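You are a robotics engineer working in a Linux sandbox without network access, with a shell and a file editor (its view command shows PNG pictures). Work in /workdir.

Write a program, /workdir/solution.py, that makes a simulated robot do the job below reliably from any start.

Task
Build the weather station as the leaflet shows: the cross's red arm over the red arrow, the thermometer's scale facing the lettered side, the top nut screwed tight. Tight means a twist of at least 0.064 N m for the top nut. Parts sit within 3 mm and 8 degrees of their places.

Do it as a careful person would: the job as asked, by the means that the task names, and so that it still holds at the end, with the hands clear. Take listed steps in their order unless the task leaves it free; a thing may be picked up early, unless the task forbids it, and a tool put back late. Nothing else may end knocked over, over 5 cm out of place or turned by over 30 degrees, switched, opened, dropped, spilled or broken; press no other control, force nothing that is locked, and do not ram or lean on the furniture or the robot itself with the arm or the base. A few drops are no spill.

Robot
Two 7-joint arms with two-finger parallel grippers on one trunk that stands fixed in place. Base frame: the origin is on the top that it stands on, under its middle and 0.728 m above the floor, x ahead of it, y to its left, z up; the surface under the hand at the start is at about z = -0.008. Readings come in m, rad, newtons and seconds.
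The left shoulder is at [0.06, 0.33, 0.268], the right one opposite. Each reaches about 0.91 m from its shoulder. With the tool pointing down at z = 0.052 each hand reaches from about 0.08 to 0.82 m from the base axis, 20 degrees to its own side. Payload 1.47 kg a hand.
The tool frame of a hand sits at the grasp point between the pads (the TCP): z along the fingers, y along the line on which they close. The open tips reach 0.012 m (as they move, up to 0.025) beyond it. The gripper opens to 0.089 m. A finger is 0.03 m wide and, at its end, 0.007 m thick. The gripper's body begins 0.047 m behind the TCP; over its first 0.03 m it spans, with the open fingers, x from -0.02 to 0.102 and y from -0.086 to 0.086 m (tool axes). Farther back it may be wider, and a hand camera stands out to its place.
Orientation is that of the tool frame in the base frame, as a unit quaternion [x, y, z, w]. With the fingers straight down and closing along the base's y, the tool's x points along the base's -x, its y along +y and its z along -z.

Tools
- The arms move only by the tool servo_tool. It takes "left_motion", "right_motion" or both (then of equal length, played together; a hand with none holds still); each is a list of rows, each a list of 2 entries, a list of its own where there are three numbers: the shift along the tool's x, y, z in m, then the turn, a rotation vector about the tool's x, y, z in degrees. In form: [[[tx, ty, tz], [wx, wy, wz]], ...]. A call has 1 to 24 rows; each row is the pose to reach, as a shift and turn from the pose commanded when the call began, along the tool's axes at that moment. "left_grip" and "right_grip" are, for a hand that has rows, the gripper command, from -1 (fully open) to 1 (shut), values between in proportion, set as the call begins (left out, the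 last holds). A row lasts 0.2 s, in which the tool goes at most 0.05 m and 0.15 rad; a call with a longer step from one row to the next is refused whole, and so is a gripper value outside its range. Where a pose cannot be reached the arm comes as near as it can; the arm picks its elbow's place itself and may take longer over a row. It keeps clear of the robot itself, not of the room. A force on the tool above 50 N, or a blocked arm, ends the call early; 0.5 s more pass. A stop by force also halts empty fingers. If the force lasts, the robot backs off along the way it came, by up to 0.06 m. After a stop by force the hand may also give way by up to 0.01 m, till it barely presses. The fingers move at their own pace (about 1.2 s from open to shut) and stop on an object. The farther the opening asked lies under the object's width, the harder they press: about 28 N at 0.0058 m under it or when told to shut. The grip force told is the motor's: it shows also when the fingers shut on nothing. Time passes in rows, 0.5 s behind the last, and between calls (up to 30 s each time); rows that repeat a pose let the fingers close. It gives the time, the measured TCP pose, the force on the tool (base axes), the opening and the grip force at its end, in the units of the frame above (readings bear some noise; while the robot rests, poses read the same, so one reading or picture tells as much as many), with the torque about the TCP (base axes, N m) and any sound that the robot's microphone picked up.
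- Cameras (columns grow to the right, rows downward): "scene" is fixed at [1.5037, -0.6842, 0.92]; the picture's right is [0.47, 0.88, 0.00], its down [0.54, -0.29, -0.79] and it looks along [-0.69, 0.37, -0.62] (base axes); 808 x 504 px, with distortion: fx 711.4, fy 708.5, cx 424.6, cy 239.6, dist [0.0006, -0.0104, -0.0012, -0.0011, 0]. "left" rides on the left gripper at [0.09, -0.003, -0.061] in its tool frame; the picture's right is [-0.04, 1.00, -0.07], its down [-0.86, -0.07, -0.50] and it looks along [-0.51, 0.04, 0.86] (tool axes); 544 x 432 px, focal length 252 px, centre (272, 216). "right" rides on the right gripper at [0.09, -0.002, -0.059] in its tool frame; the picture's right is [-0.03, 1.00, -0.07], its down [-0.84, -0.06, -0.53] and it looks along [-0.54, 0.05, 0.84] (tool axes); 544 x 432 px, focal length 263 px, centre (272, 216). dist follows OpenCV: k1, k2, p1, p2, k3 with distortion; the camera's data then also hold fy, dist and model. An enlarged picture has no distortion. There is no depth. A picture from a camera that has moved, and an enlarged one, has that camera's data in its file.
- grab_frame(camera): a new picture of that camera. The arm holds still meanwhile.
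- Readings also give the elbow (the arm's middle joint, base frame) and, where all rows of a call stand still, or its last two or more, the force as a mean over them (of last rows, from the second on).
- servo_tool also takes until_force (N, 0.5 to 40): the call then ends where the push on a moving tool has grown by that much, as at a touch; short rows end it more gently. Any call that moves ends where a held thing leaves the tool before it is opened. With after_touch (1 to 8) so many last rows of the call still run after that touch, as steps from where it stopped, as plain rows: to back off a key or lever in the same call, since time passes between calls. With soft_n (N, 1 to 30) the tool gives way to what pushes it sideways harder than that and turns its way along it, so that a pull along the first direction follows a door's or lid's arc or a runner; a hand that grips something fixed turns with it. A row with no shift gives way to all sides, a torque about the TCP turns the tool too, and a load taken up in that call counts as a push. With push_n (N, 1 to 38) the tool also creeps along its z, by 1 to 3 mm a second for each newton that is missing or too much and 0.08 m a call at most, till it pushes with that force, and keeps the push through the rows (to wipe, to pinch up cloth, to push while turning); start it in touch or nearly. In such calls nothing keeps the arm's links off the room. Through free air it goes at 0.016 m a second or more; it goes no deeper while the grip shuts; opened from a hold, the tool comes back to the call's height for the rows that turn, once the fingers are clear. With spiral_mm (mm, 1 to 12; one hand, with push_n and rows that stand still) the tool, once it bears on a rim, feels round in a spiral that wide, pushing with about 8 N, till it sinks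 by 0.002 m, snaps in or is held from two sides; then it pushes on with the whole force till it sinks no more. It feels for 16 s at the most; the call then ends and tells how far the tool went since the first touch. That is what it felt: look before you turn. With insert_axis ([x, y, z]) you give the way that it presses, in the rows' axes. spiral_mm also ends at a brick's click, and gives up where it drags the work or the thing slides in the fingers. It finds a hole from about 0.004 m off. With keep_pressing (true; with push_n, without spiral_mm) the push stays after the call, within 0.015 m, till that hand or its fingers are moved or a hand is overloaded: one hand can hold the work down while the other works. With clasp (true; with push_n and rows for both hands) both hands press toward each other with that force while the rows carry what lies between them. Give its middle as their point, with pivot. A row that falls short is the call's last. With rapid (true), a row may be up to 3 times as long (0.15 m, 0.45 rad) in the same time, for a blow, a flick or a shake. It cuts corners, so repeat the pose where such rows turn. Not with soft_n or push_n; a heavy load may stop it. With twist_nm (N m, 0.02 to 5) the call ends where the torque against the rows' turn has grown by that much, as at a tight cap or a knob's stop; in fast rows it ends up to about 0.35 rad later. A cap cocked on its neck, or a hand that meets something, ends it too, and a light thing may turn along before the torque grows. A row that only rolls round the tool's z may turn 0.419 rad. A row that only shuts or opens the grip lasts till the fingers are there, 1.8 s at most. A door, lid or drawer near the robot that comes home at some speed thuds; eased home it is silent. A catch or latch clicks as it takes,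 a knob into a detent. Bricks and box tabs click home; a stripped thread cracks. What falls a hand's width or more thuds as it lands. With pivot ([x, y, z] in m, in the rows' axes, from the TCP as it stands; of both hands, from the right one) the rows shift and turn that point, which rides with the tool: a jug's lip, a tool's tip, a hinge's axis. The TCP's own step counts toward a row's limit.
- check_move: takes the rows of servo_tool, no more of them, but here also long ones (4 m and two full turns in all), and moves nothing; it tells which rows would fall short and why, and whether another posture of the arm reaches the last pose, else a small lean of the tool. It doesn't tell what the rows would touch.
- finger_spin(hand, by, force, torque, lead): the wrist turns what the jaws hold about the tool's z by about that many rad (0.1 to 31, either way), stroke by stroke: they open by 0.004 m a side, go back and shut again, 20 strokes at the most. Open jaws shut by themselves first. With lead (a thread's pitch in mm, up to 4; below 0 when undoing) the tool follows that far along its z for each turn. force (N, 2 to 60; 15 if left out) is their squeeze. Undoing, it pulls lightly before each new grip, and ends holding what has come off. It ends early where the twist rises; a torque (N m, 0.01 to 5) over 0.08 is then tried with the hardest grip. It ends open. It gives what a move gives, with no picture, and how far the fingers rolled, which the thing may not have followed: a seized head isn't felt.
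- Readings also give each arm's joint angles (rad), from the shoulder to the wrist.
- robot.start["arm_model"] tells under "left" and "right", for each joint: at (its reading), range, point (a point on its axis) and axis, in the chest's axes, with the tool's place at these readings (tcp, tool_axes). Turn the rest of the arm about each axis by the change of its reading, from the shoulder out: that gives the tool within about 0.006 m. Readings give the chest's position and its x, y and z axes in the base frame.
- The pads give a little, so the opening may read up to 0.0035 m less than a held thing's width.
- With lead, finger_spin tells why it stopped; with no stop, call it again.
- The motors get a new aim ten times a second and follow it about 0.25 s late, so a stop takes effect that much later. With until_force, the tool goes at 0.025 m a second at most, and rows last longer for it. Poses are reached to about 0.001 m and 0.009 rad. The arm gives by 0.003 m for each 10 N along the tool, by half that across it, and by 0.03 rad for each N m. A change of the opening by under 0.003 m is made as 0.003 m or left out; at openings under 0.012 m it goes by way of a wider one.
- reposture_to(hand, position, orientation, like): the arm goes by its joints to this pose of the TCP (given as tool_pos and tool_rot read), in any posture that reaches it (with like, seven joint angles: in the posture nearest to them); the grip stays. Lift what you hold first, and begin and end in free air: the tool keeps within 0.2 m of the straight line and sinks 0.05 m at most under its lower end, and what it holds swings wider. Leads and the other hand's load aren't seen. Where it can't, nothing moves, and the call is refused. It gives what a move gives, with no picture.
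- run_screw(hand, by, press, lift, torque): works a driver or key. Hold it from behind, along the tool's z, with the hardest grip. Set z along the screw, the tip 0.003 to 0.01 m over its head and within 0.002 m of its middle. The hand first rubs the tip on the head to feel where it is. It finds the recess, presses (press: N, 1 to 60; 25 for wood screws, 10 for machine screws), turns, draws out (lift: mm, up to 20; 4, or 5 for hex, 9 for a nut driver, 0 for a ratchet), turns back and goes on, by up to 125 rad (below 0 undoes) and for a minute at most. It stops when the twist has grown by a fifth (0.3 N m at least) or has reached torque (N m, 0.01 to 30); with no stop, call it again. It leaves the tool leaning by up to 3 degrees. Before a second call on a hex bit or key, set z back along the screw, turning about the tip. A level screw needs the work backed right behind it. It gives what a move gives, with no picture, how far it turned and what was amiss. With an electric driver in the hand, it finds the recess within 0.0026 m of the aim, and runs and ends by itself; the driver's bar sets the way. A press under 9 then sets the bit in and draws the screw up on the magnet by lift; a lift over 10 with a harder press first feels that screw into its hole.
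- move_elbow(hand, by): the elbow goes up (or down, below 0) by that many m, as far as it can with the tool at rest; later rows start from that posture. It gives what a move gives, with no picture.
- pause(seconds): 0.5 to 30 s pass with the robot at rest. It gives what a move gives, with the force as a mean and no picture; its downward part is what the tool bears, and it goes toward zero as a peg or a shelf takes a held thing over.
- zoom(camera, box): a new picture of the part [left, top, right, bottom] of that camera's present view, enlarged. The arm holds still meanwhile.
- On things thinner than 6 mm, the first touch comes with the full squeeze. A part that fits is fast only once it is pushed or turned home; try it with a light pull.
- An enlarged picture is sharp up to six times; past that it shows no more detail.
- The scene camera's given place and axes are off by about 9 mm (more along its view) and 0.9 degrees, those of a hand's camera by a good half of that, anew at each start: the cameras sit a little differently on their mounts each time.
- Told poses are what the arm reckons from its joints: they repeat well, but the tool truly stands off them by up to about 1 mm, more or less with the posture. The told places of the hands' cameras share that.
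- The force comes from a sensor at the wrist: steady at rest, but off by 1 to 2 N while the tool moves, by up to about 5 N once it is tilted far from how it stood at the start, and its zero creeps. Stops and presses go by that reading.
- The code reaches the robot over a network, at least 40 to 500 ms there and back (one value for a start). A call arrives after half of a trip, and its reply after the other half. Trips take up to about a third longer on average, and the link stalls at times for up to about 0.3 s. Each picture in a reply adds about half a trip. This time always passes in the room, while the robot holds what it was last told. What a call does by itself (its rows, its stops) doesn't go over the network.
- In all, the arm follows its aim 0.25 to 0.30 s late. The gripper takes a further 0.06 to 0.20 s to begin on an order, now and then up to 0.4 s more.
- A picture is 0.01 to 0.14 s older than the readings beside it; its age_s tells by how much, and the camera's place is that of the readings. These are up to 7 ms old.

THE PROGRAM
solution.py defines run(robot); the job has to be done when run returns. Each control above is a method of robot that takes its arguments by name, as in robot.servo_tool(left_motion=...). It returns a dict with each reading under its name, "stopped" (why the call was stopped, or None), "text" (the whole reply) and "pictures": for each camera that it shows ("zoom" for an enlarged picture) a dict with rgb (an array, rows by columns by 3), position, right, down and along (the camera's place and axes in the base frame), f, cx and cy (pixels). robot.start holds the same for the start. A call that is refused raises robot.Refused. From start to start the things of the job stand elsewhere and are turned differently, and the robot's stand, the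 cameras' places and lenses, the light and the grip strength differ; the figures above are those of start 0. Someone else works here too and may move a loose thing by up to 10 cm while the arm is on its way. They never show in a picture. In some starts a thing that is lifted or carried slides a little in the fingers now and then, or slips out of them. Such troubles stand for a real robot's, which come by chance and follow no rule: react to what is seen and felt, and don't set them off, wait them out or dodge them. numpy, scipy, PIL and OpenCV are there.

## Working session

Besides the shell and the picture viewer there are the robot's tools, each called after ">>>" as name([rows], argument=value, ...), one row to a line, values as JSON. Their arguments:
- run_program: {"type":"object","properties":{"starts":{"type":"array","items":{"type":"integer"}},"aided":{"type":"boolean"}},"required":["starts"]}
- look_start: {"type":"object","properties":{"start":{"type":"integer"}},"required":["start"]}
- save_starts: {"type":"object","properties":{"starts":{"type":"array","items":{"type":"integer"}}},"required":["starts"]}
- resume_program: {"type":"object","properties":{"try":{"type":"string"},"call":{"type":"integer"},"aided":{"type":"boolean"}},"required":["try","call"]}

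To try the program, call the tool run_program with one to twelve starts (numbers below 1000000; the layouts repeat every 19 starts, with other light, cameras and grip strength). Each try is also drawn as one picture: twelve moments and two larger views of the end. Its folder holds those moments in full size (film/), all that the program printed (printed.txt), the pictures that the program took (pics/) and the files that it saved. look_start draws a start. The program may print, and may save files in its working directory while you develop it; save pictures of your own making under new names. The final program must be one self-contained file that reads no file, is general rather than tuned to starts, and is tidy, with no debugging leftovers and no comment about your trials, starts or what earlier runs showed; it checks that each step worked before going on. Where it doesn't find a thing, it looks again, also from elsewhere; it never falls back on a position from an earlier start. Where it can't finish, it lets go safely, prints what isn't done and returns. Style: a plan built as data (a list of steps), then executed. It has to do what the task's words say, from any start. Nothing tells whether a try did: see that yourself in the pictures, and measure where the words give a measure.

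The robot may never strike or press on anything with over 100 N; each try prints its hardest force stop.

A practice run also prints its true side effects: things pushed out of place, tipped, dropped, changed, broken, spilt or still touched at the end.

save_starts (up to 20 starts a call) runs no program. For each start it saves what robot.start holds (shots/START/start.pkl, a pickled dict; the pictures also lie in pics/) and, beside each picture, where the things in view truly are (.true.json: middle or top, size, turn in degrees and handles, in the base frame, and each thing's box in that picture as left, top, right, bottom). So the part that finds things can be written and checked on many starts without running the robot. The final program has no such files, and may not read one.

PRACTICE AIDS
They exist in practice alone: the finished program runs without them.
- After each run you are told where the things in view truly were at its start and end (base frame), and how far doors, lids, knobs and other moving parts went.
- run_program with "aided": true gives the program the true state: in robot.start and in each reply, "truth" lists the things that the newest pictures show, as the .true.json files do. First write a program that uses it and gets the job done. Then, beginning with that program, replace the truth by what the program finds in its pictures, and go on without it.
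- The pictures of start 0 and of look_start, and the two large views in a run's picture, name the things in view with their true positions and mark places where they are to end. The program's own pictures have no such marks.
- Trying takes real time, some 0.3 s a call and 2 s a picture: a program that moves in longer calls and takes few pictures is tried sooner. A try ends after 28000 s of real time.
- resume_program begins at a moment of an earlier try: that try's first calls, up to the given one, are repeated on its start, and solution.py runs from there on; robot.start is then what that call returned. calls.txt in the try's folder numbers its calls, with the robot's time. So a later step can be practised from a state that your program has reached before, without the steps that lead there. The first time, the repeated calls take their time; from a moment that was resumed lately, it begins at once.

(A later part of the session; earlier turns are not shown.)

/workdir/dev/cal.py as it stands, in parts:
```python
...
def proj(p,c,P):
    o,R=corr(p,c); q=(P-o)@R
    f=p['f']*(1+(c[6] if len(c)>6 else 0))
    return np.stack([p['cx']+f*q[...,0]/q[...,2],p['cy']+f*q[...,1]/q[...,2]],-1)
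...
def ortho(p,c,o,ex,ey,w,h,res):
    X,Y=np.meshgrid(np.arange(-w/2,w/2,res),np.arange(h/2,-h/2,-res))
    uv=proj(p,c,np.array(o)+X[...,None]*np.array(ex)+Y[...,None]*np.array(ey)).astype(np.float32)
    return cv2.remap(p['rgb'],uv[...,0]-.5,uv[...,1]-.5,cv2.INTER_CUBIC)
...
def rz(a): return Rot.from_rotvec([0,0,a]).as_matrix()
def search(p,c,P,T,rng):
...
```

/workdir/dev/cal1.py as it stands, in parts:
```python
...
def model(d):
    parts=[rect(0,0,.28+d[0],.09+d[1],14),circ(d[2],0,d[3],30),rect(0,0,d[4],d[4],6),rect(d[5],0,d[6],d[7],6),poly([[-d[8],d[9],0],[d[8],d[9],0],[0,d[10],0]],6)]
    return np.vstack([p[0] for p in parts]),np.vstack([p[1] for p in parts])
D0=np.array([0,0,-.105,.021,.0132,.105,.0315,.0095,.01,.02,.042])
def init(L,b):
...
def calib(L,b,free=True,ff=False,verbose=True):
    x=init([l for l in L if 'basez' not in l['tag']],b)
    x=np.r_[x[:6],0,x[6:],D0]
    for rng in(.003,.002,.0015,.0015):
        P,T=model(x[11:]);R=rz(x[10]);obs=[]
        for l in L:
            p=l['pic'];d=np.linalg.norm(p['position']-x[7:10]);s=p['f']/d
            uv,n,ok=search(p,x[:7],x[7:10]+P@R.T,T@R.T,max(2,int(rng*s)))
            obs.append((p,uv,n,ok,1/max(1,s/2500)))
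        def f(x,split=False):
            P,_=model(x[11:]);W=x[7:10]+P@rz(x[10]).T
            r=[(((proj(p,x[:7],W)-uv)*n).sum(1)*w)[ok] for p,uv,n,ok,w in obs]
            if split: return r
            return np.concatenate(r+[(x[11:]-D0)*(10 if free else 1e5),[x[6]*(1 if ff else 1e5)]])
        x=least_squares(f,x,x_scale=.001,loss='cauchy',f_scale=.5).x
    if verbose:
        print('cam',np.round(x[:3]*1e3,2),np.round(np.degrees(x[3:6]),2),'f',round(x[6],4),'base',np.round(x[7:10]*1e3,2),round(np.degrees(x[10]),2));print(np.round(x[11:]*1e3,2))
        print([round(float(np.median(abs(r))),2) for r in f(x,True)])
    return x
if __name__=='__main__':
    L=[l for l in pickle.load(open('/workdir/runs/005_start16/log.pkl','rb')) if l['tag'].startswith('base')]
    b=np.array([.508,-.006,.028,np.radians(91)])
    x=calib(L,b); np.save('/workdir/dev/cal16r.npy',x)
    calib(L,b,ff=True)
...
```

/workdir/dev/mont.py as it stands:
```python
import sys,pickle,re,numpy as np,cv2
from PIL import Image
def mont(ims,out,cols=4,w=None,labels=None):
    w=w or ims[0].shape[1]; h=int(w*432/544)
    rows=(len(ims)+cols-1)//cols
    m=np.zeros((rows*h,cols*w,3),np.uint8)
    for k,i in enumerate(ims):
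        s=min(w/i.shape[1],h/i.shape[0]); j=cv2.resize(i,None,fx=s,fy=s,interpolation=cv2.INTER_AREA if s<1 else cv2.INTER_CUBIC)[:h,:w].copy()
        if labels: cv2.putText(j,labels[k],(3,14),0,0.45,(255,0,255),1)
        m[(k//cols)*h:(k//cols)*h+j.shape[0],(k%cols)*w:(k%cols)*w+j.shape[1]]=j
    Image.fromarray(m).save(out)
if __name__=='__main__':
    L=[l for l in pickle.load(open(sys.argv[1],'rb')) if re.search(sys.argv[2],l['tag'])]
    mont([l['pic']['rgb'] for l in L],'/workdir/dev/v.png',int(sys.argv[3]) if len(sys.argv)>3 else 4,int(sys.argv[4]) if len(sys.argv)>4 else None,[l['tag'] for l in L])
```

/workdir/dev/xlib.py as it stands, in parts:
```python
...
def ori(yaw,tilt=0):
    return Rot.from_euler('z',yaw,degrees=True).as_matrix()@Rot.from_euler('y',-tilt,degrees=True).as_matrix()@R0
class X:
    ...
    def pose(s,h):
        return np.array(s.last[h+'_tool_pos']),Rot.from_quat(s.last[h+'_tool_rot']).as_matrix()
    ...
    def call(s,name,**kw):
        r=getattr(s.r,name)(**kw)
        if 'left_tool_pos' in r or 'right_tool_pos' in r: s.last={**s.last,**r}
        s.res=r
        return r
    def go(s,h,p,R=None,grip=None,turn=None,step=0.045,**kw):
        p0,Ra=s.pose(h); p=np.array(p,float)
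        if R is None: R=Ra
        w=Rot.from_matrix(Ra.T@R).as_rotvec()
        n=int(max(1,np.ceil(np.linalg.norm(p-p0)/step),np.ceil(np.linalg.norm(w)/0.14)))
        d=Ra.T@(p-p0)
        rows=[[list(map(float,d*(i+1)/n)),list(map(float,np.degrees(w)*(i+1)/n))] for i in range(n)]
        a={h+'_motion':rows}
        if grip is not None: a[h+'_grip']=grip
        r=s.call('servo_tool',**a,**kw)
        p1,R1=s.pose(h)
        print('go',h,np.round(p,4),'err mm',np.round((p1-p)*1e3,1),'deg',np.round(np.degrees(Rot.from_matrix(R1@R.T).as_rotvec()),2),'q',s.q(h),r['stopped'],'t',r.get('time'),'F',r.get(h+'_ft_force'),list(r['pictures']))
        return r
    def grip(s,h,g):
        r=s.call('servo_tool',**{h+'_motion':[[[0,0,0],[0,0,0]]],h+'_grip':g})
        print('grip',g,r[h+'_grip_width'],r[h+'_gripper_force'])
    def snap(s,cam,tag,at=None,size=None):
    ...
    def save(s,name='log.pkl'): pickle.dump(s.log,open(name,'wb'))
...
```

>>> run_program(starts=[16], aided=true)

```text
start 16: the program ran to its end; ended at 122 s after 90 calls; force stops 0; side effects: none; picture: runs/006_start16/film.png
truly, at the start (base frame, m): mast middle [0.422, -0.208, 0.079], turned -89.0 degrees; direction cross middle [0.449, -0.351, 0.008], turned 47.0 degrees; spacer middle [0.507, -0.192, 0.008], turned -74.0 degrees; wind vane middle [0.662, -0.316, 0.013], turned 71.0 degrees; spacer middle [0.46, 0.221, 0.008], turned 68.0 degrees; wind cup rotor middle [0.609, 0.334, 0.013], turned 109.0 degrees; rain tube middle [0.365, 0.353, 0.037], turned -106.0 degrees; rain funnel middle [0.289, 0.248, 0.006], turned -102.0 degrees; thermometer middle [0.415, 0.187, 0.049], turned -89.0 degrees; top nut middle [0.601, 0.137, 0.008], turned -31.0 degrees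; leaflet middle [0.211, -0.072, 0.123], turned 93.0 degrees; weather station base middle [0.508, -0.006, 0.014], turned 91.0 degrees; grey work board middle [0.528, -0.006, 0.005], turned 91.0 degrees; orange t-shirt middle [0.286, 0.582, 0.001], its own corners (two of the hem, then the upper outer ends) [[0.256, 0.691, 0.004], [0.332, 0.691, -0.002], [0.352, 0.613, 0.0], [0.222, 0.61, 0.001]], the middle of its top edge [0.279, 0.693, 0.0], 28% lying open
truly, at the end (base frame, m): mast middle [0.422, -0.208, 0.079], turned -89.0 degrees; direction cross middle [0.449, -0.351, 0.008], turned 47.0 degrees; spacer middle [0.507, -0.192, 0.008], turned -74.0 degrees; wind vane middle [0.662, -0.316, 0.013], turned 71.0 degrees; spacer middle [0.46, 0.221, 0.008], turned 68.0 degrees; wind cup rotor middle [0.609, 0.334, 0.013], turned 109.0 degrees; rain tube middle [0.365, 0.353, 0.037], turned -106.0 degrees; rain funnel middle [0.289, 0.248, 0.006], turned -102.0 degrees; thermometer middle [0.415, 0.187, 0.049], turned -89.0 degrees; top nut middle [0.601, 0.137, 0.008], turned -31.0 degrees; weather station base middle [0.508, -0.006, 0.014], turned 91.0 degrees; grey work board middle [0.528, -0.006, 0.005], turned 91.0 degrees; leaflet middle [0.211, -0.072, 0.123], turned 93.0 degrees; orange t-shirt middle [0.286, 0.582, 0.001], its own corners (two of the hem, then the upper outer ends) [[0.256, 0.691, 0.004], [0.332, 0.691, -0.002], [0.352, 0.613, 0.0], [0.222, 0.61, 0.001]], the middle of its top edge [0.279, 0.693, 0.0], 28% lying open
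```

```bash
cd /workdir; python3 dev/mont.py runs/006_start16/log.pkl '^(top|wind|rain|therm|side|own_0)' 4 400; cp dev/v.png dev/v2.png;  python3 dev/mont.py runs/006_start16/log.pkl '^(grip|arm_90)' 3 560
```

```text
(no output)
```

View /workdir/dev/v2.png

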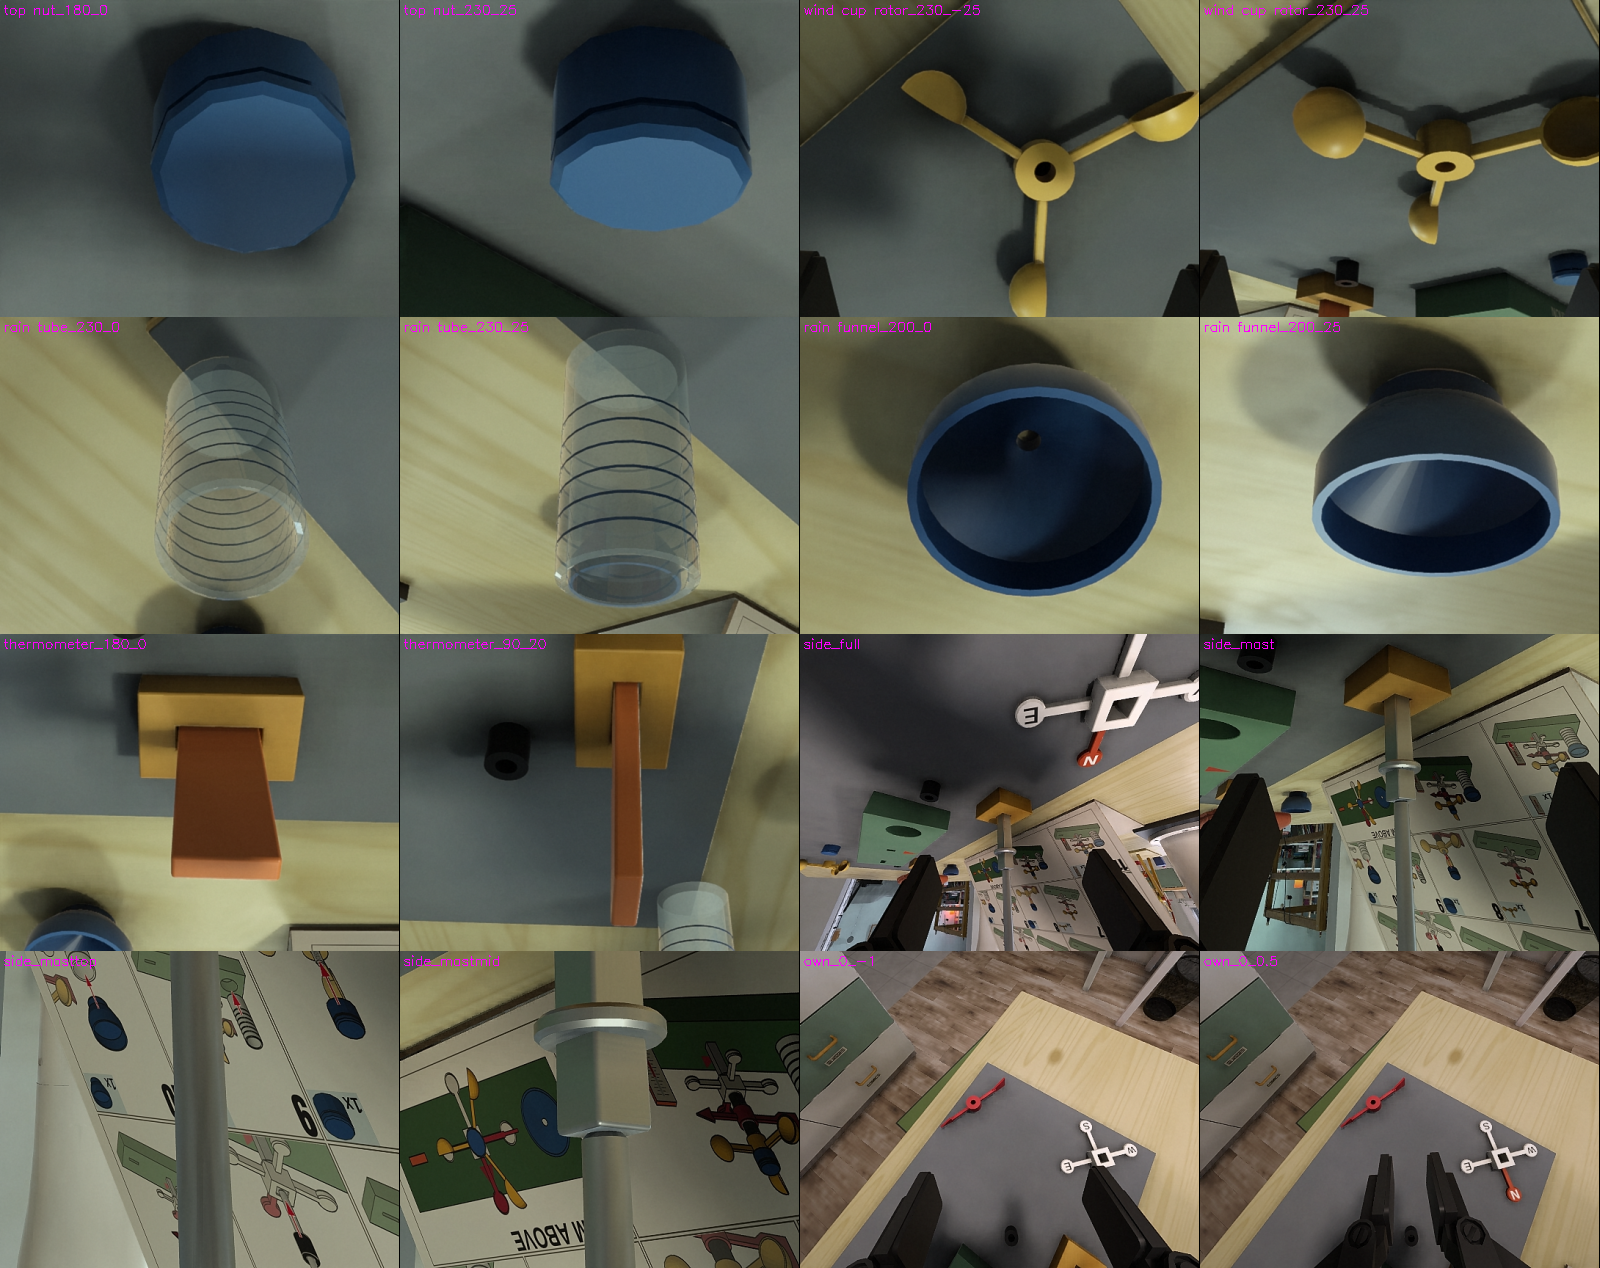

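View /workdir/dev/v.png

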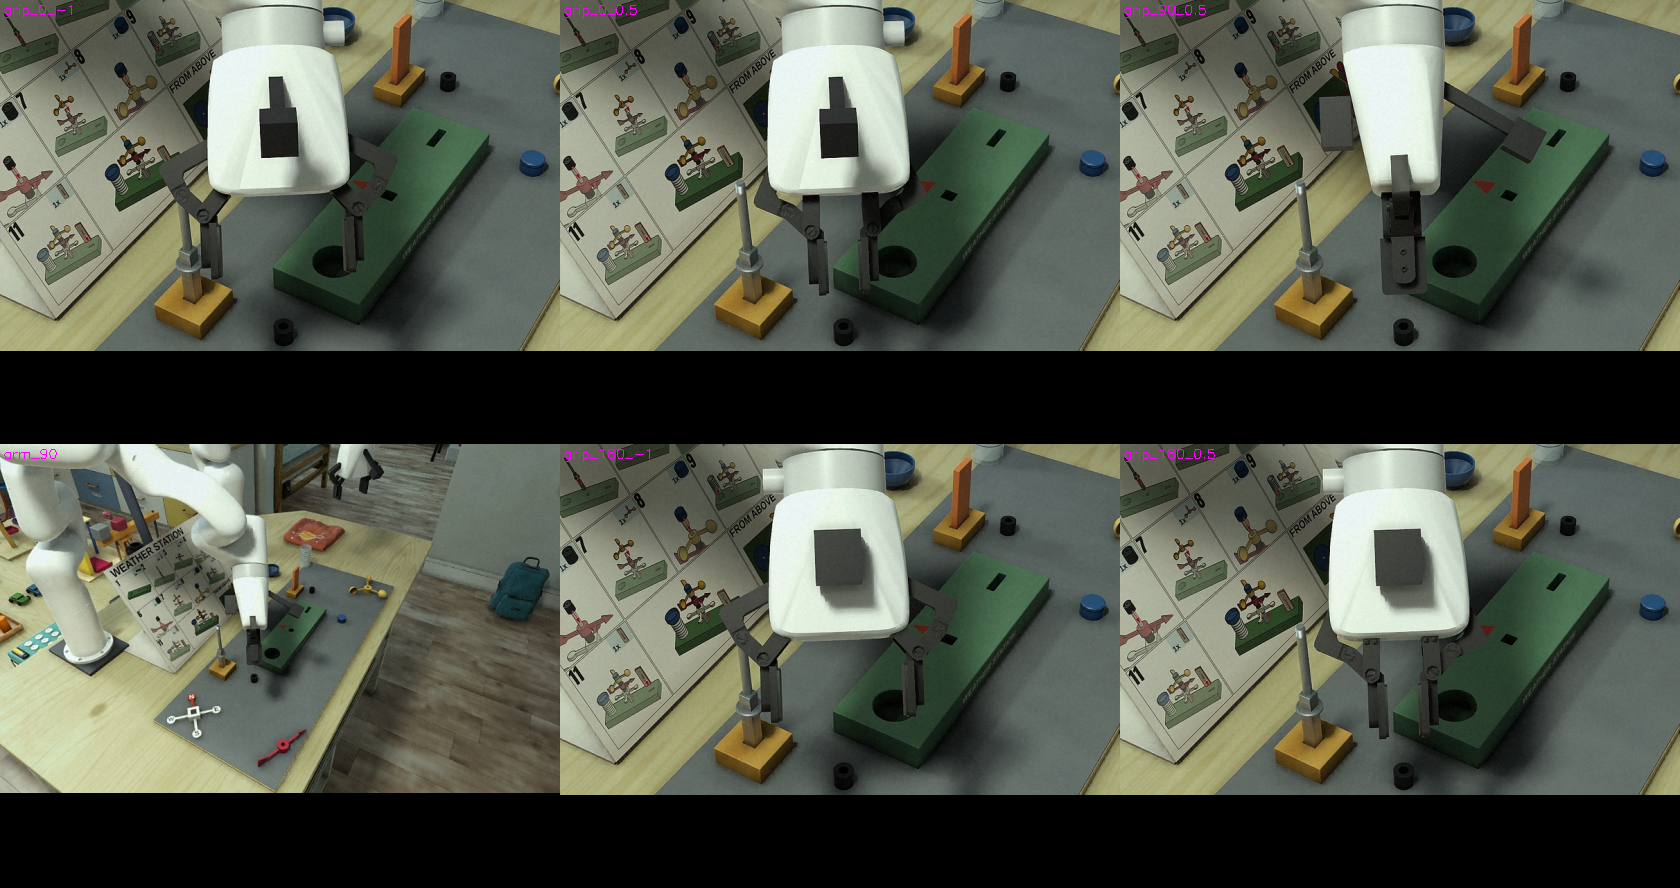

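```bash
cd /workdir; cat > dev/meas.py <<'E'
import sys; sys.path.insert(0,'/workdir/dev')
from cal1 import *
L5={l['tag']:l for l in pickle.load(open('/workdir/runs/005_start16/log.pkl','rb'))}
L6={l['tag']:l for l in pickle.load(open('/workdir/runs/006_start16/log.pkl','rb'))}
def grid(im,x0,y1,res,step=.005):
    im=im.copy();H,W=im.shape[:2];ov=im.copy()
    for k in range(int(np.ceil(x0/step)),int((x0+W*res)/step)+1):
        u=int(round((k*step-x0)/res)); cv2.line(ov,(u,0),(u,H),(0,255,255),1)
        if k%2==0: cv2.putText(im,str(int(round(k*step*1e3))),(u-8,10),0,.35,(255,255,255),1);cv2.putText(ov,str(int(round(k*step*1e3))),(u-8,10),0,.35,(255,255,255),1)
    for k in range(int(np.ceil((y1-H*res)/step)),int(y1/step)+1):
        v=int(round((y1-k*step)/res)); cv2.line(ov,(0,v),(W,v),(0,255,255),1)
        if k%2==0: cv2.putText(im,str(int(round(k*step*1e3))),(0,v+4),0,.35,(255,255,255),1);cv2.putText(ov,str(int(round(k*step*1e3))),(0,v+4),0,.35,(255,255,255),1)
    return cv2.addWeighted(im,.75,ov,.25,0)
def view(p,c,o,ex,ey,xr,yr,res,step=.005,gam=1):
    ex,ey=np.array(ex,float),np.array(ey,float)
    im=ortho(p,c,np.array(o)+ex*np.mean(xr)+ey*np.mean(yr),ex,ey,xr[1]-xr[0],yr[1]-yr[0],res)
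    im=(255*(im/255.)**gam).astype(np.uint8)
    return grid(im,xr[0],yr[1],res,step)
def side(p,c,o):
    v=np.array(o)-p['position']; e=np.array([v[1],-v[0],0]); return e/np.linalg.norm(e),[0,0,1]
def row(ims):
    H=max(i.shape[0] for i in ims); return np.hstack([np.pad(i,((0,H-i.shape[0]),(0,4),(0,0))) for i in ims])
def col(ims):
    W=max(i.shape[1] for i in ims); return np.vstack([np.pad(i,((0,4),(0,W-i.shape[1]),(0,0))) for i in ims])
xr=np.load('/workdir/dev/cal16r.npy'); D0[:]=xr[11:]
E
python3 - <<'E'
import sys; sys.path.insert(0,'dev')
from meas import *
b=np.array([.508,-.006,.028,np.radians(91)])
xl=calib([l for t,l in L6.items() if t.startswith('base')],b,free=False); np.save('dev/cal16l.npy',xl)
p=L6['scene_base']['pic']
x=init([L6['scene_base']],xr[7:11]); 
P,T=model(D0);R=rz(xr[10]);W=xr[7:10]+P@R.T
# scene: camera correction with the base fixed
uvs=proj(p,x[:6],x[6:9]+P@rz(x[9]).T)
c=least_squares(lambda c:np.r_[(proj(p,c,W)-uvs).ravel(),c[:3]*3e3,c[3:]*3e3],np.zeros(6),x_scale=.001).x
for rng in(8,4,3):
    uv,n,ok=search(p,c,W,T@R.T,rng)
    c=least_squares(lambda c:np.r_[((proj(p,c,W)-uv)*n).sum(1)[ok],c[:3]*30,c[3:]*30],c,x_scale=.001,loss='cauchy',f_scale=.5).x
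print(c*1e3,np.median(abs(((proj(p,c,W)-uv)*n).sum(1)[ok])));np.save('dev/cal16s.npy',c)
ims=[]
for t in('grip_0_-1','grip_0_0.5','grip_90_0.5'):
    l=L6[t];s=l['state'];R=Rot.from_quat(s['right_tool_rot']).as_matrix();print(s['right_grip_width'])
    ex=R[:,1] if '_0_' in t else R[:,0]
    ims.append(view(l['pic'],c,s['right_tool_pos'],ex,-R[:,2],(-.1,.1) if '_0_' in t else(-.08,.12),(-.04,.18),.0004,.01,.6))
l=L6['side_mast'];o=[.422,-.208,0]
ims.append(view(l['pic'],xr[:6],o,*side(l['pic'],0,o),(-.025,.025),(0,.16),.0003))
Image.fromarray(row(ims)).save('dev/v.png')
E
```

```text
cam [-4.81  1.93 -2.83] [-0.3  -0.78 -0.31] f -0.0 base [508.33  -6.2   27.04] 91.0
[  -0.29   -0.42 -105.     20.65   13.07  104.97   31.24    9.03   10.
   20.33   42.39]
[0.22, 0.27, 0.19, 0.17, 0.31, 0.17]
[ -9.65062388  -4.77269622 -11.10782276  -5.56732158  13.05305111
  -1.94501011] 0.12855133594238694
0.0887
0.0224
0.0224
```

View /workdir/dev/v.png

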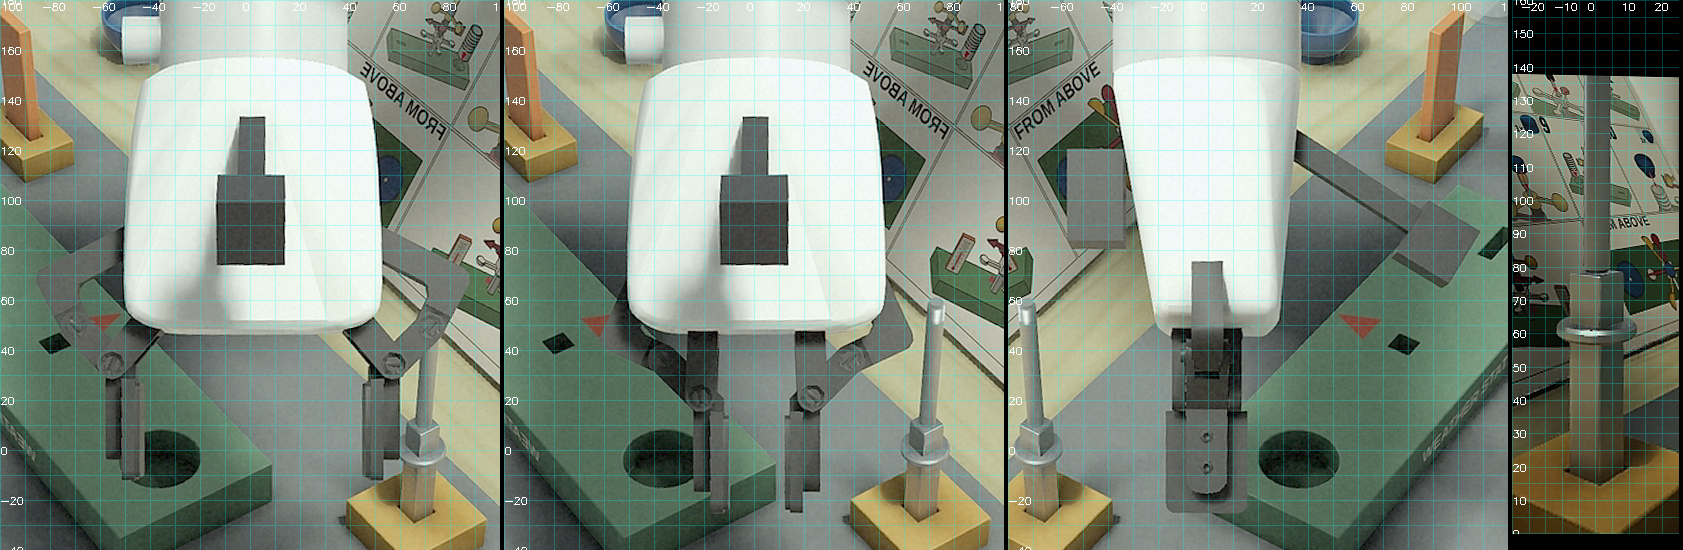

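```bash
cd /workdir
python3 - <<'E'
import sys; sys.path.insert(0,'dev')
from meas import *
xl=np.load('dev/cal16l.npy')
def S(L,t,c,o,xr_,yr,res,e=None):
    p=L[t]['pic'];ex,ey=side(p,0,o)
    if e is not None: ex=rz(np.radians(e))[:,0]
    return view(p,c[:6],o,ex,ey,xr_,yr,res,gam=.6)
def Tp(L,t,c,o,yaw,xr_,yr,res):
    R=rz(np.radians(yaw));return view(L[t]['pic'],c[:6],o,R[:,0],R[:,1],xr_,yr,res,gam=.7)
r1=row([S(L5,'wind vane_-240',xr,[.662,-.316,0],(-.075,.075),(-.015,.04),.00018,71),S(L6,'top nut_230_25',xl,[.601,.137,0],(-.02,.02),(-.015,.04),.00018),S(L6,'rain funnel_200_25',xl,[.289,.248,-.009],(-.035,.035),(-.015,.05),.00018),S(L6,'wind cup rotor_230_25',xl,[.609,.334,0],(-.035,.035),(-.015,.04),.00018)])
r2=row([Tp(L5,'direction cross_-180',xr,[.449,-.351,.0045],47,(-.065,.065),(-.065,.065),.00022),Tp(L6,'wind cup rotor_230_-25',xl,[.609,.334,.014],109,(-.07,.07),(-.065,.065),.00022),S(L6,'rain tube_230_25',xl,[.365,.353,0],(-.03,.03),(-.02,.09),.00019),S(L5,'direction cross_-240_z',xr,[.449-.013*.68*0+.013*.73,-.351-.013*.68,0],(-.02,.02),(-.005,.03),.00014,47)])
Image.fromarray(col([r1,r2])).save('dev/v.png')
E
```

```text
(no output)
```

View /workdir/dev/v.png

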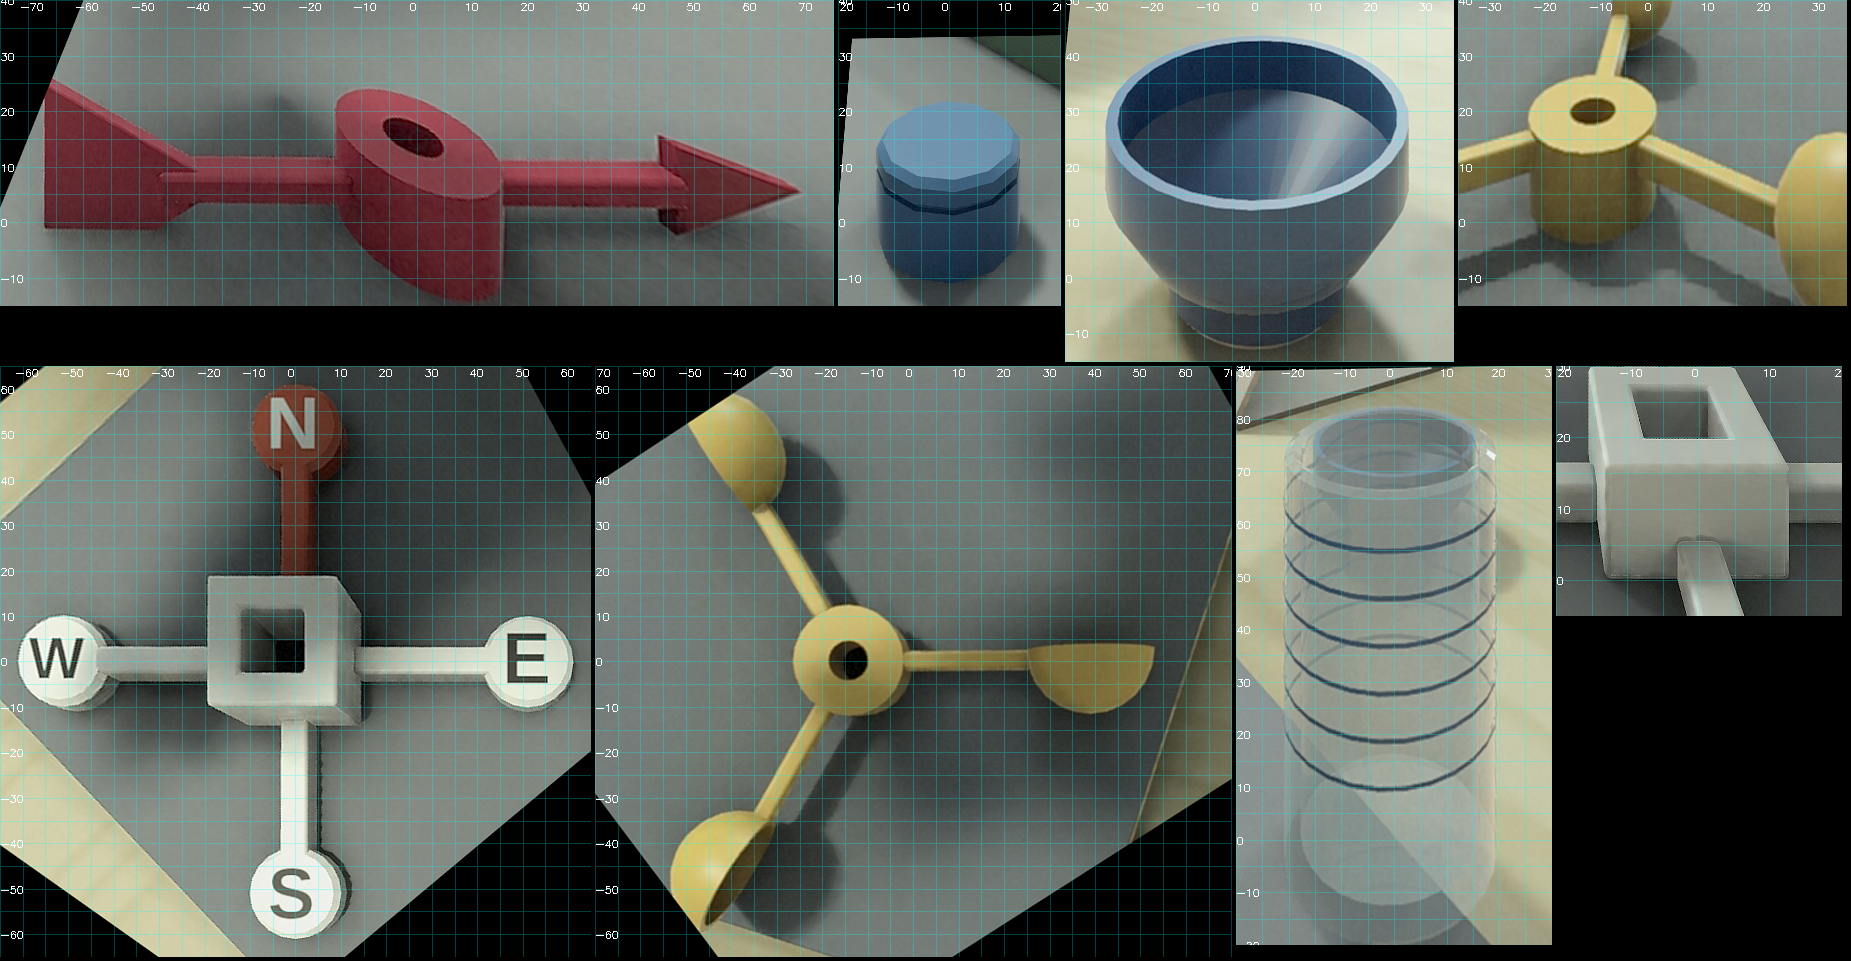

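```bash
cd /workdir
cat > dev/exp3.py <<'E'
import sys,io,contextlib; sys.path.insert(0,'/workdir/dev')
from xlib import *
def G(w): return float(np.clip(1-w/0.0444,-1,1))
def tip(w): return 0.012+np.sqrt(.055**2-(w/2-.009)**2)-.042
def fine(x,h,p,R):
    x.go(h,p,R); x.call('pause',seconds=1.0)
    x.go(h,p,R); x.call('pause',seconds=0.7)
    p1,R1=x.pose(h); print('  fine err',np.round((p1-p)*1e3,2),np.round(np.degrees(Rot.from_matrix(R1@R.T).as_rotvec()),2))
def down(x,h,dz,**kw):
    p,R=x.pose(h); n=max(1,int(np.ceil(dz/0.005))); d=R.T@np.array([0,0,-dz])
    r=x.call('servo_tool',**{h+'_motion':[[list(map(float,d*(i+1)/n)),[0,0,0]] for i in range(n)]},**kw)
    print('DOWN',dz,kw,np.round((x.pose(h)[0]-p)*1e3,2),r['stopped'],r[h+'_ft_force'],r[h+'_ft_torque'],r['time'],extra(r))
    return r
def extra(r): return [l for l in r['text'].split('\n') if not l.startswith(('left_','right_','chest','time','left j','right j'))]
def up(x,h,z):
    p,R=x.pose(h); x.go(h,[p[0],p[1],z])
def tool_pt(x,h,v):
    p,R=x.pose(h); return p+R@np.array(v)
def pick(x,h,name,p,R,w):
    up(x,h,0.24); x.go(h,[p[0],p[1],0.24],R,grip=G(w+0.018))
    x.go(h,np.array(p)+[0,0,0.05],R); x.snap(h,name+'_pre',tool_pt(x,h,[0,0,.06]),0.12)
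    fine(x,h,np.array(p),R); x.snap(h,name+'_at',tool_pt(x,h,[0,0,.02]),0.08)
    x.grip(h,G(w-0.006)); x.call('pause',seconds=.5); print(x.last[h+'_ft_force'],x.last[h+'_ft_torque'])
    up(x,h,p[2]+0.03);x.call('pause',seconds=.7);print('weight',x.last[h+'_ft_force']);x.snap(h,name+'_held',tool_pt(x,h,[0,0,.02]),0.08)
    up(x,h,0.25)
def put(x,h,name,p,R,dz,w,zup=0.25):
    x.go(h,[p[0],p[1],0.25],R); fine(x,h,np.array(p)+[0,0,dz+0.015],R)
    x.snap(h,name+'_hover',tool_pt(x,h,[0,0,.035]),0.08);x.snap(h,name+'_hoverfull')
    r=down(x,h,dz+0.015+0.002,until_force=4)
    if x.pose(h)[0][2]>p[2]+0.004:
        r=x.call('servo_tool',**{h+'_motion':[[[0,0,0],[0,0,0]]]*3},push_n=8,spiral_mm=4)
        print('SPIRAL',np.round((x.pose(h)[0]-p)*1e3,2),r['stopped'],r['time'],extra(r))
    x.snap(h,name+'_in')
    if name=='nut':
        r=x.call('finger_spin',hand=h,by=25,torque=0.1,lead=1.25)
        print('SPIN',np.round((x.pose(h)[0]-p)*1e3,2),r['stopped'],r['time'],extra(r))
    else: x.grip(h,G(w+0.012))
    print(extra(x.res));up(x,h,x.pose(h)[0][2]+0.02); x.snap(h,name+'_done');up(x,h,zup)
    print([(t['name'],t['centre'],t.get('yaw'),t.get('tilt')) for t in x.res['truth'] if name in t['name'] or 'base' in t['name']])
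def run(robot):
  with open('out.txt','w') as f, contextlib.redirect_stdout(f):
    x=X(robot)
    try:
        x.go('left',[0.45,0.42,0.33],ori(90))
        x.go('right',[0.48,-0.15,0.30],ori(-90))
        H=np.array([.5086,-.0063])
        pick(x,'right','mast',[.422,-.208,.134],ori(-180),.008)
        put(x,'right','mast',[*H,.134+.002],ori(-180.3),0.022,.008)
        pick(x,'right','cross',[.449,-.351,.009+.025],ori(-223),.026)
        z0=0.004+0.058
        put(x,'right','cross',[*H,z0+.009+.025+.012],ori(-179.3),0.08,.026)
        pick(x,'right','spacer',[.507,-.192,.007+.025],ori(-180),.018)
        put(x,'right','spacer',[*H,z0+.016+.007+.025],ori(-180),0.076,.018)
        pick(x,'right','vane',[.662,-.316,.006+.025],ori(-109),.024)
        put(x,'right','vane',[*H,z0+.032+.006+.025],ori(-180),0.06,.024)
        x.go('right',[0.45,-0.42,0.33]); x.go('left',[0.5,0.25,0.25],ori(180))
        pick(x,'left','spacer2',[.46,.221,.007+.025],ori(90),.018)
        put(x,'left','spacer2',[*H,z0+.048+.007+.025],ori(180),0.044,.018)
        e=np.array([np.cos(np.radians(109)),np.sin(np.radians(109))]); hub=np.array([.609,.334])-.013*e
        e2=np.array([np.cos(np.radians(229)),np.sin(np.radians(229))])
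        pick(x,'left','rotor',[*(hub+.011*e2),.006+.025],ori(229),.024)
        put(x,'left','rotor',[*(H+[-.011,0]),z0+.064+.006+.025],ori(180),0.028,.024)
        pick(x,'left','nut',[.601,.137,.005+.025],ori(180),.026)
        put(x,'left','nut',[*H,.154+.005+.025-.001],ori(180),0.002,.026)
    finally:
        x.save()
E
cp dev/exp3.py solution.py
```

```text
(no output)
```

>>> run_program(starts=[16], aided=true)

```text
start 16: the program ran to its end; ended at 410 s after 205 calls; force stops 0; side effects: none; picture: runs/007_start16/film.png
truly, at the start (base frame, m): mast middle [0.422, -0.208, 0.079], turned -89.0 degrees; direction cross middle [0.449, -0.351, 0.008], turned 47.0 degrees; spacer middle [0.507, -0.192, 0.008], turned -74.0 degrees; wind vane middle [0.662, -0.316, 0.013], turned 71.0 degrees; spacer middle [0.46, 0.221, 0.008], turned 68.0 degrees; wind cup rotor middle [0.609, 0.334, 0.013], turned 109.0 degrees; rain tube middle [0.365, 0.353, 0.037], turned -106.0 degrees; rain funnel middle [0.289, 0.248, 0.006], turned -102.0 degrees; thermometer middle [0.415, 0.187, 0.049], turned -89.0 degrees; top nut middle [0.601, 0.137, 0.008], turned -31.0 degrees; leaflet middle [0.211, -0.072, 0.123], turned 93.0 degrees; weather station base middle [0.508, -0.006, 0.014], turned 91.0 degrees; grey work board middle [0.528, -0.006, 0.005], turned 91.0 degrees; orange t-shirt middle [0.286, 0.582, 0.001], its own corners (two of the hem, then the upper outer ends) [[0.256, 0.691, 0.004], [0.332, 0.691, -0.002], [0.352, 0.613, 0.0], [0.222, 0.61, 0.001]], the middle of its top edge [0.279, 0.693, 0.0], 28% lying open
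truly, at the end (base frame, m): mast middle [0.508, -0.007, 0.085], turned -92.0 degrees; direction cross middle [0.509, -0.006, 0.078], turned 87.0 degrees; spacer middle [0.509, -0.006, 0.093], turned -75.0 degrees; wind vane middle [0.508, -0.006, 0.114], turned -8.0 degrees; spacer middle [0.46, 0.221, 0.008], turned 68.0 degrees; wind cup rotor middle [0.516, 0.005, 0.131], turned 60.0 degrees; rain tube middle [0.365, 0.353, 0.037], turned -106.0 degrees; rain funnel middle [0.289, 0.248, 0.006], turned -102.0 degrees; thermometer middle [0.412, 0.187, 0.049], turned -89.0 degrees; top nut middle [0.508, -0.007, 0.162], turned -42.0 degrees; weather station base middle [0.508, -0.007, 0.014], turned 91.0 degrees; grey work board middle [0.528, -0.006, 0.005], turned 91.0 degrees; leaflet middle [0.211, -0.072, 0.123], turned 93.0 degrees
```

```bash
cd /workdir; grep -v '^go ' runs/007_start16/out.txt | cut -c1-330; grep '^go ' runs/007_start16/out.txt | grep -v None | cut -c1-250
```

```text
 -1.168e+00] None t 7.5 F [-0.3, 0.2, 0.0] []
  fine err [0.4 0.5 0.1] [-0.11 -0.   -0.  ]
grip 0.954954954954955 0.0082 21.2
[0.1, -0.1, 0.1] [-0.07, 0.01, 0.0]
weight [-0.2, 0.1, -0.2]
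  fine err [-0.3  0.4 -0.6] [-0.34  0.23 -0.16]
DOWN 0.039 {'until_force': 4} [  0.3   0.  -32.3] stopped in row 8 (right hand): the force on the tool changed by as much as was asked; the commanded pose now lies on the row's line, as far along as the tool got [0.0, 0.3, 0.6] [-0.02, -0.07, 0.0] 35.7 ["stopped in row 8 (right hand): the force on the tool changed by as much as 
SPIRAL [0.6 0.1 1.6] None 53.1 ['the right tool went since the first touch: [0.0002, -0.0007, -0.0025]']
grip 0.5495495495495495 0.0197 0.1
[]
[('mast', [0.509, -0.006, 0.085], -89.0, 0), ('weather station base', [0.508, -0.006, 0.014], 91.0, 0)]
  fine err [-0.1 -0.2 -0.5] [-0.04 -0.11  0.04]
grip 0.5495495495495497 0.0258 22.0
[0.2, 0.2, -0.4] [-0.05, 0.01, 0.01]
weight [-0.1, 0.4, -0.5]
  fine err [ 0.1  0.6 -0.1] [ 0.12 -0.11 -0.36]
DOWN 0.097 {'until_force': 4} [ -0.3  -0.6 -89.6] stopped in row 20 (right hand): the force on the tool changed by as much as was asked; the commanded pose now lies on the row's line, as far along as the tool got [0.0, 0.4, 0.7] [-0.06, 0.01, 0.01] 90.9 ["stopped in row 20 (right hand): the force on the tool changed by as much a
SPIRAL [-0.7 -0.9  5. ] None 108.3 ['the right tool went since the first touch: [-0.0019, -0.0014, 0.0]']
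grip 0.14414414414414423 0.0381 0.1
[]
[('direction cross', [0.508, -0.006, 0.078], 91.0, 0), ('weather station base', [0.508, -0.007, 0.014], 91.0, 0)]
  fine err [ 0.1 -0.9 -0.4] [ 0.34 -0.23 -0.  ]
grip 0.7297297297297298 0.0173 16.1
[-0.1, 0.2, 0.0] [-0.04, -0.03, 0.0]
weight [-0.1, 0.3, -0.1]
  fine err [ 0.8  0.1 -0.4] [-0.46 -0.   -0.34]
DOWN 0.093 {'until_force': 4} [  0.    0.3 -83. ] stopped in row 19 (right hand): the force on the tool changed by as much as was asked; the commanded pose now lies on the row's line, as far along as the tool got [-0.1, 0.4, 1.2] [-0.05, -0.05, 0.0] 144.9 ["stopped in row 19 (right hand): the force on the tool changed by as much
SPIRAL [3.4 0.9 3.9] None 162.3 ['the right tool went since the first touch: [0.0017, 0.0002, -0.0032]']
grip 0.32432432432432434 0.0299 0.1
[]
[('spacer', [0.508, -0.006, 0.094], -68.0, 0), ('spacer', [0.46, 0.221, 0.008], 68.0, 0), ('weather station base', [0.508, -0.007, 0.014], 91.0, 0)]
  fine err [0.3 0.2 0.2] [0.   0.   0.04]
grip 0.5945945945945945 0.0241 16.8
[-0.2, 0.1, -0.1] [-0.02, -0.03, 0.01]
weight [-0.3, 0.2, -0.4]
  fine err [ 0.3 -0.2 -0.1] [-0.23 -0.34  0.34]
DOWN 0.077 {'until_force': 4} [ -0.3   0.3 -17.7] stopped in row 6 (right hand): the force on the tool changed by as much as was asked; the commanded pose now lies on the row's line, as far along as the tool got [0.0, 0.1, 0.5] [-0.03, -0.02, 0.0] 197.9 ["stopped in row 6 (right hand): the force on the tool changed by as much as
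SPIRAL [ 2.7 -2.9  8. ] stopped in row 3 (right hand): it sank and bears again, or is held from two sides; the commanded pose is now the measured one 209.6 ['the right tool went since the first touch: [0.001, -0.004, -0.0494]', 'stopped in row 3 (right hand): it sank and bears again, or is held from two sides; the commanded pose
grip 0.18918918918918914 0.036 0.0
[]
[('wind vane', [0.509, -0.007, 0.115], 0.0, 0), ('weather station base', [0.508, -0.007, 0.014], 91.0, 0)]
  fine err [ 4.9 -1.5 10.1] [-1.3   0.97 -0.16]
grip 0.7297297297297298 0.0122 0.0
[3.3, 1.7, 38.4] [-0.84, 1.76, 0.01]
weight [0.6, -0.2, 8.8]
  fine err [ 0.1 -0.7 -0.6] [-0.23  0.    0.34]
DOWN 0.061 {'until_force': 4} [  0.1   0.6 -57.9] stopped in row 13 (left hand): the force on the tool changed by as much as was asked; the commanded pose now lies on the row's line, as far along as the tool got [0.1, 0.2, 0.8] [-0.08, 0.01, 0.01] 252.9 ["stopped in row 13 (left hand): the force on the tool changed by as much as
grip 0.32432432432432434 0.0303 0.1
[]
[('weather station base', [0.508, -0.007, 0.014], 91.0, 0)]
  fine err [ 0.28 -0.31  0.  ] [-0.21 -0.1   0.03]
grip 0.5945945945945945 0.0231 15.7
[-1.0, -0.1, 2.6] [-0.01, 0.02, 0.0]
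weight [0.1, 0.3, 0.0]
  fine err [-0.   0.   0.3] [ 0.34  0.23 -0.46]
DOWN 0.045 {'until_force': 4} [  0.1  -0.9 -44.6] None [0.1, 0.4, -0.1] [-0.06, 0.01, 0.0] 290.7 []
grip 0.18918918918918914 0.0364 0.2
[]
[('wind cup rotor', [0.516, 0.006, 0.131], 61.0, 3), ('weather station base', [0.508, -0.007, 0.014], 91.0, 0)]
  fine err [ 0.8 -0.3  0.2] [-0.11  0.    0.11]
grip 0.5495495495495497 0.0258 16.2
[0.3, 0.2, 0.0] [-0.02, 0.04, 0.0]
weight [0.0, 0.2, 0.0]
  fine err [-0.1 -0.4 -0.7] [-0.11  0.11 -0.11]
DOWN 0.019000000000000003 {'until_force': 4} [  0.8   0.6 -10.6] stopped in row 4 (left hand): the force on the tool changed by as much as was asked; the commanded pose now lies on the row's line, as far along as the tool got [0.3, 0.1, 0.4] [-0.08, -0.02, 0.01] 323.4 ["stopped in row 4 (left hand): the force on the tool changed
SPIRAL [ 1.4 -1.2  1.7] None 340.8 ['the left tool went since the first touch: [-0.0002, -0.0007, -0.0039]']
SPIN [ 0.6 -0.7 -0.4] None 407.3 ['fingers rolled: 19.199', 'strokes: 7']
['fingers rolled: 19.199', 'strokes: 7']
[('top nut', [0.508, -0.007, 0.162], -42.0, 0), ('weather station base', [0.508, -0.007, 0.014], 91.0, 0)]
go right [ 0.4799 -0.1503  0.24  ] err mm [ 0.5  0.5 -0.1] deg [ 0.08 -0.24  0.16] q [ 4.400e-01 -4.700e-02 -3.500e-02  2.059e+00 -2.000e-03  1.129e+00
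```

```bash
cd /workdir; python3 dev/mont.py runs/007_start16/log.pkl '_(held|hover|done)$' 6 300
```

```text
(no output)
```

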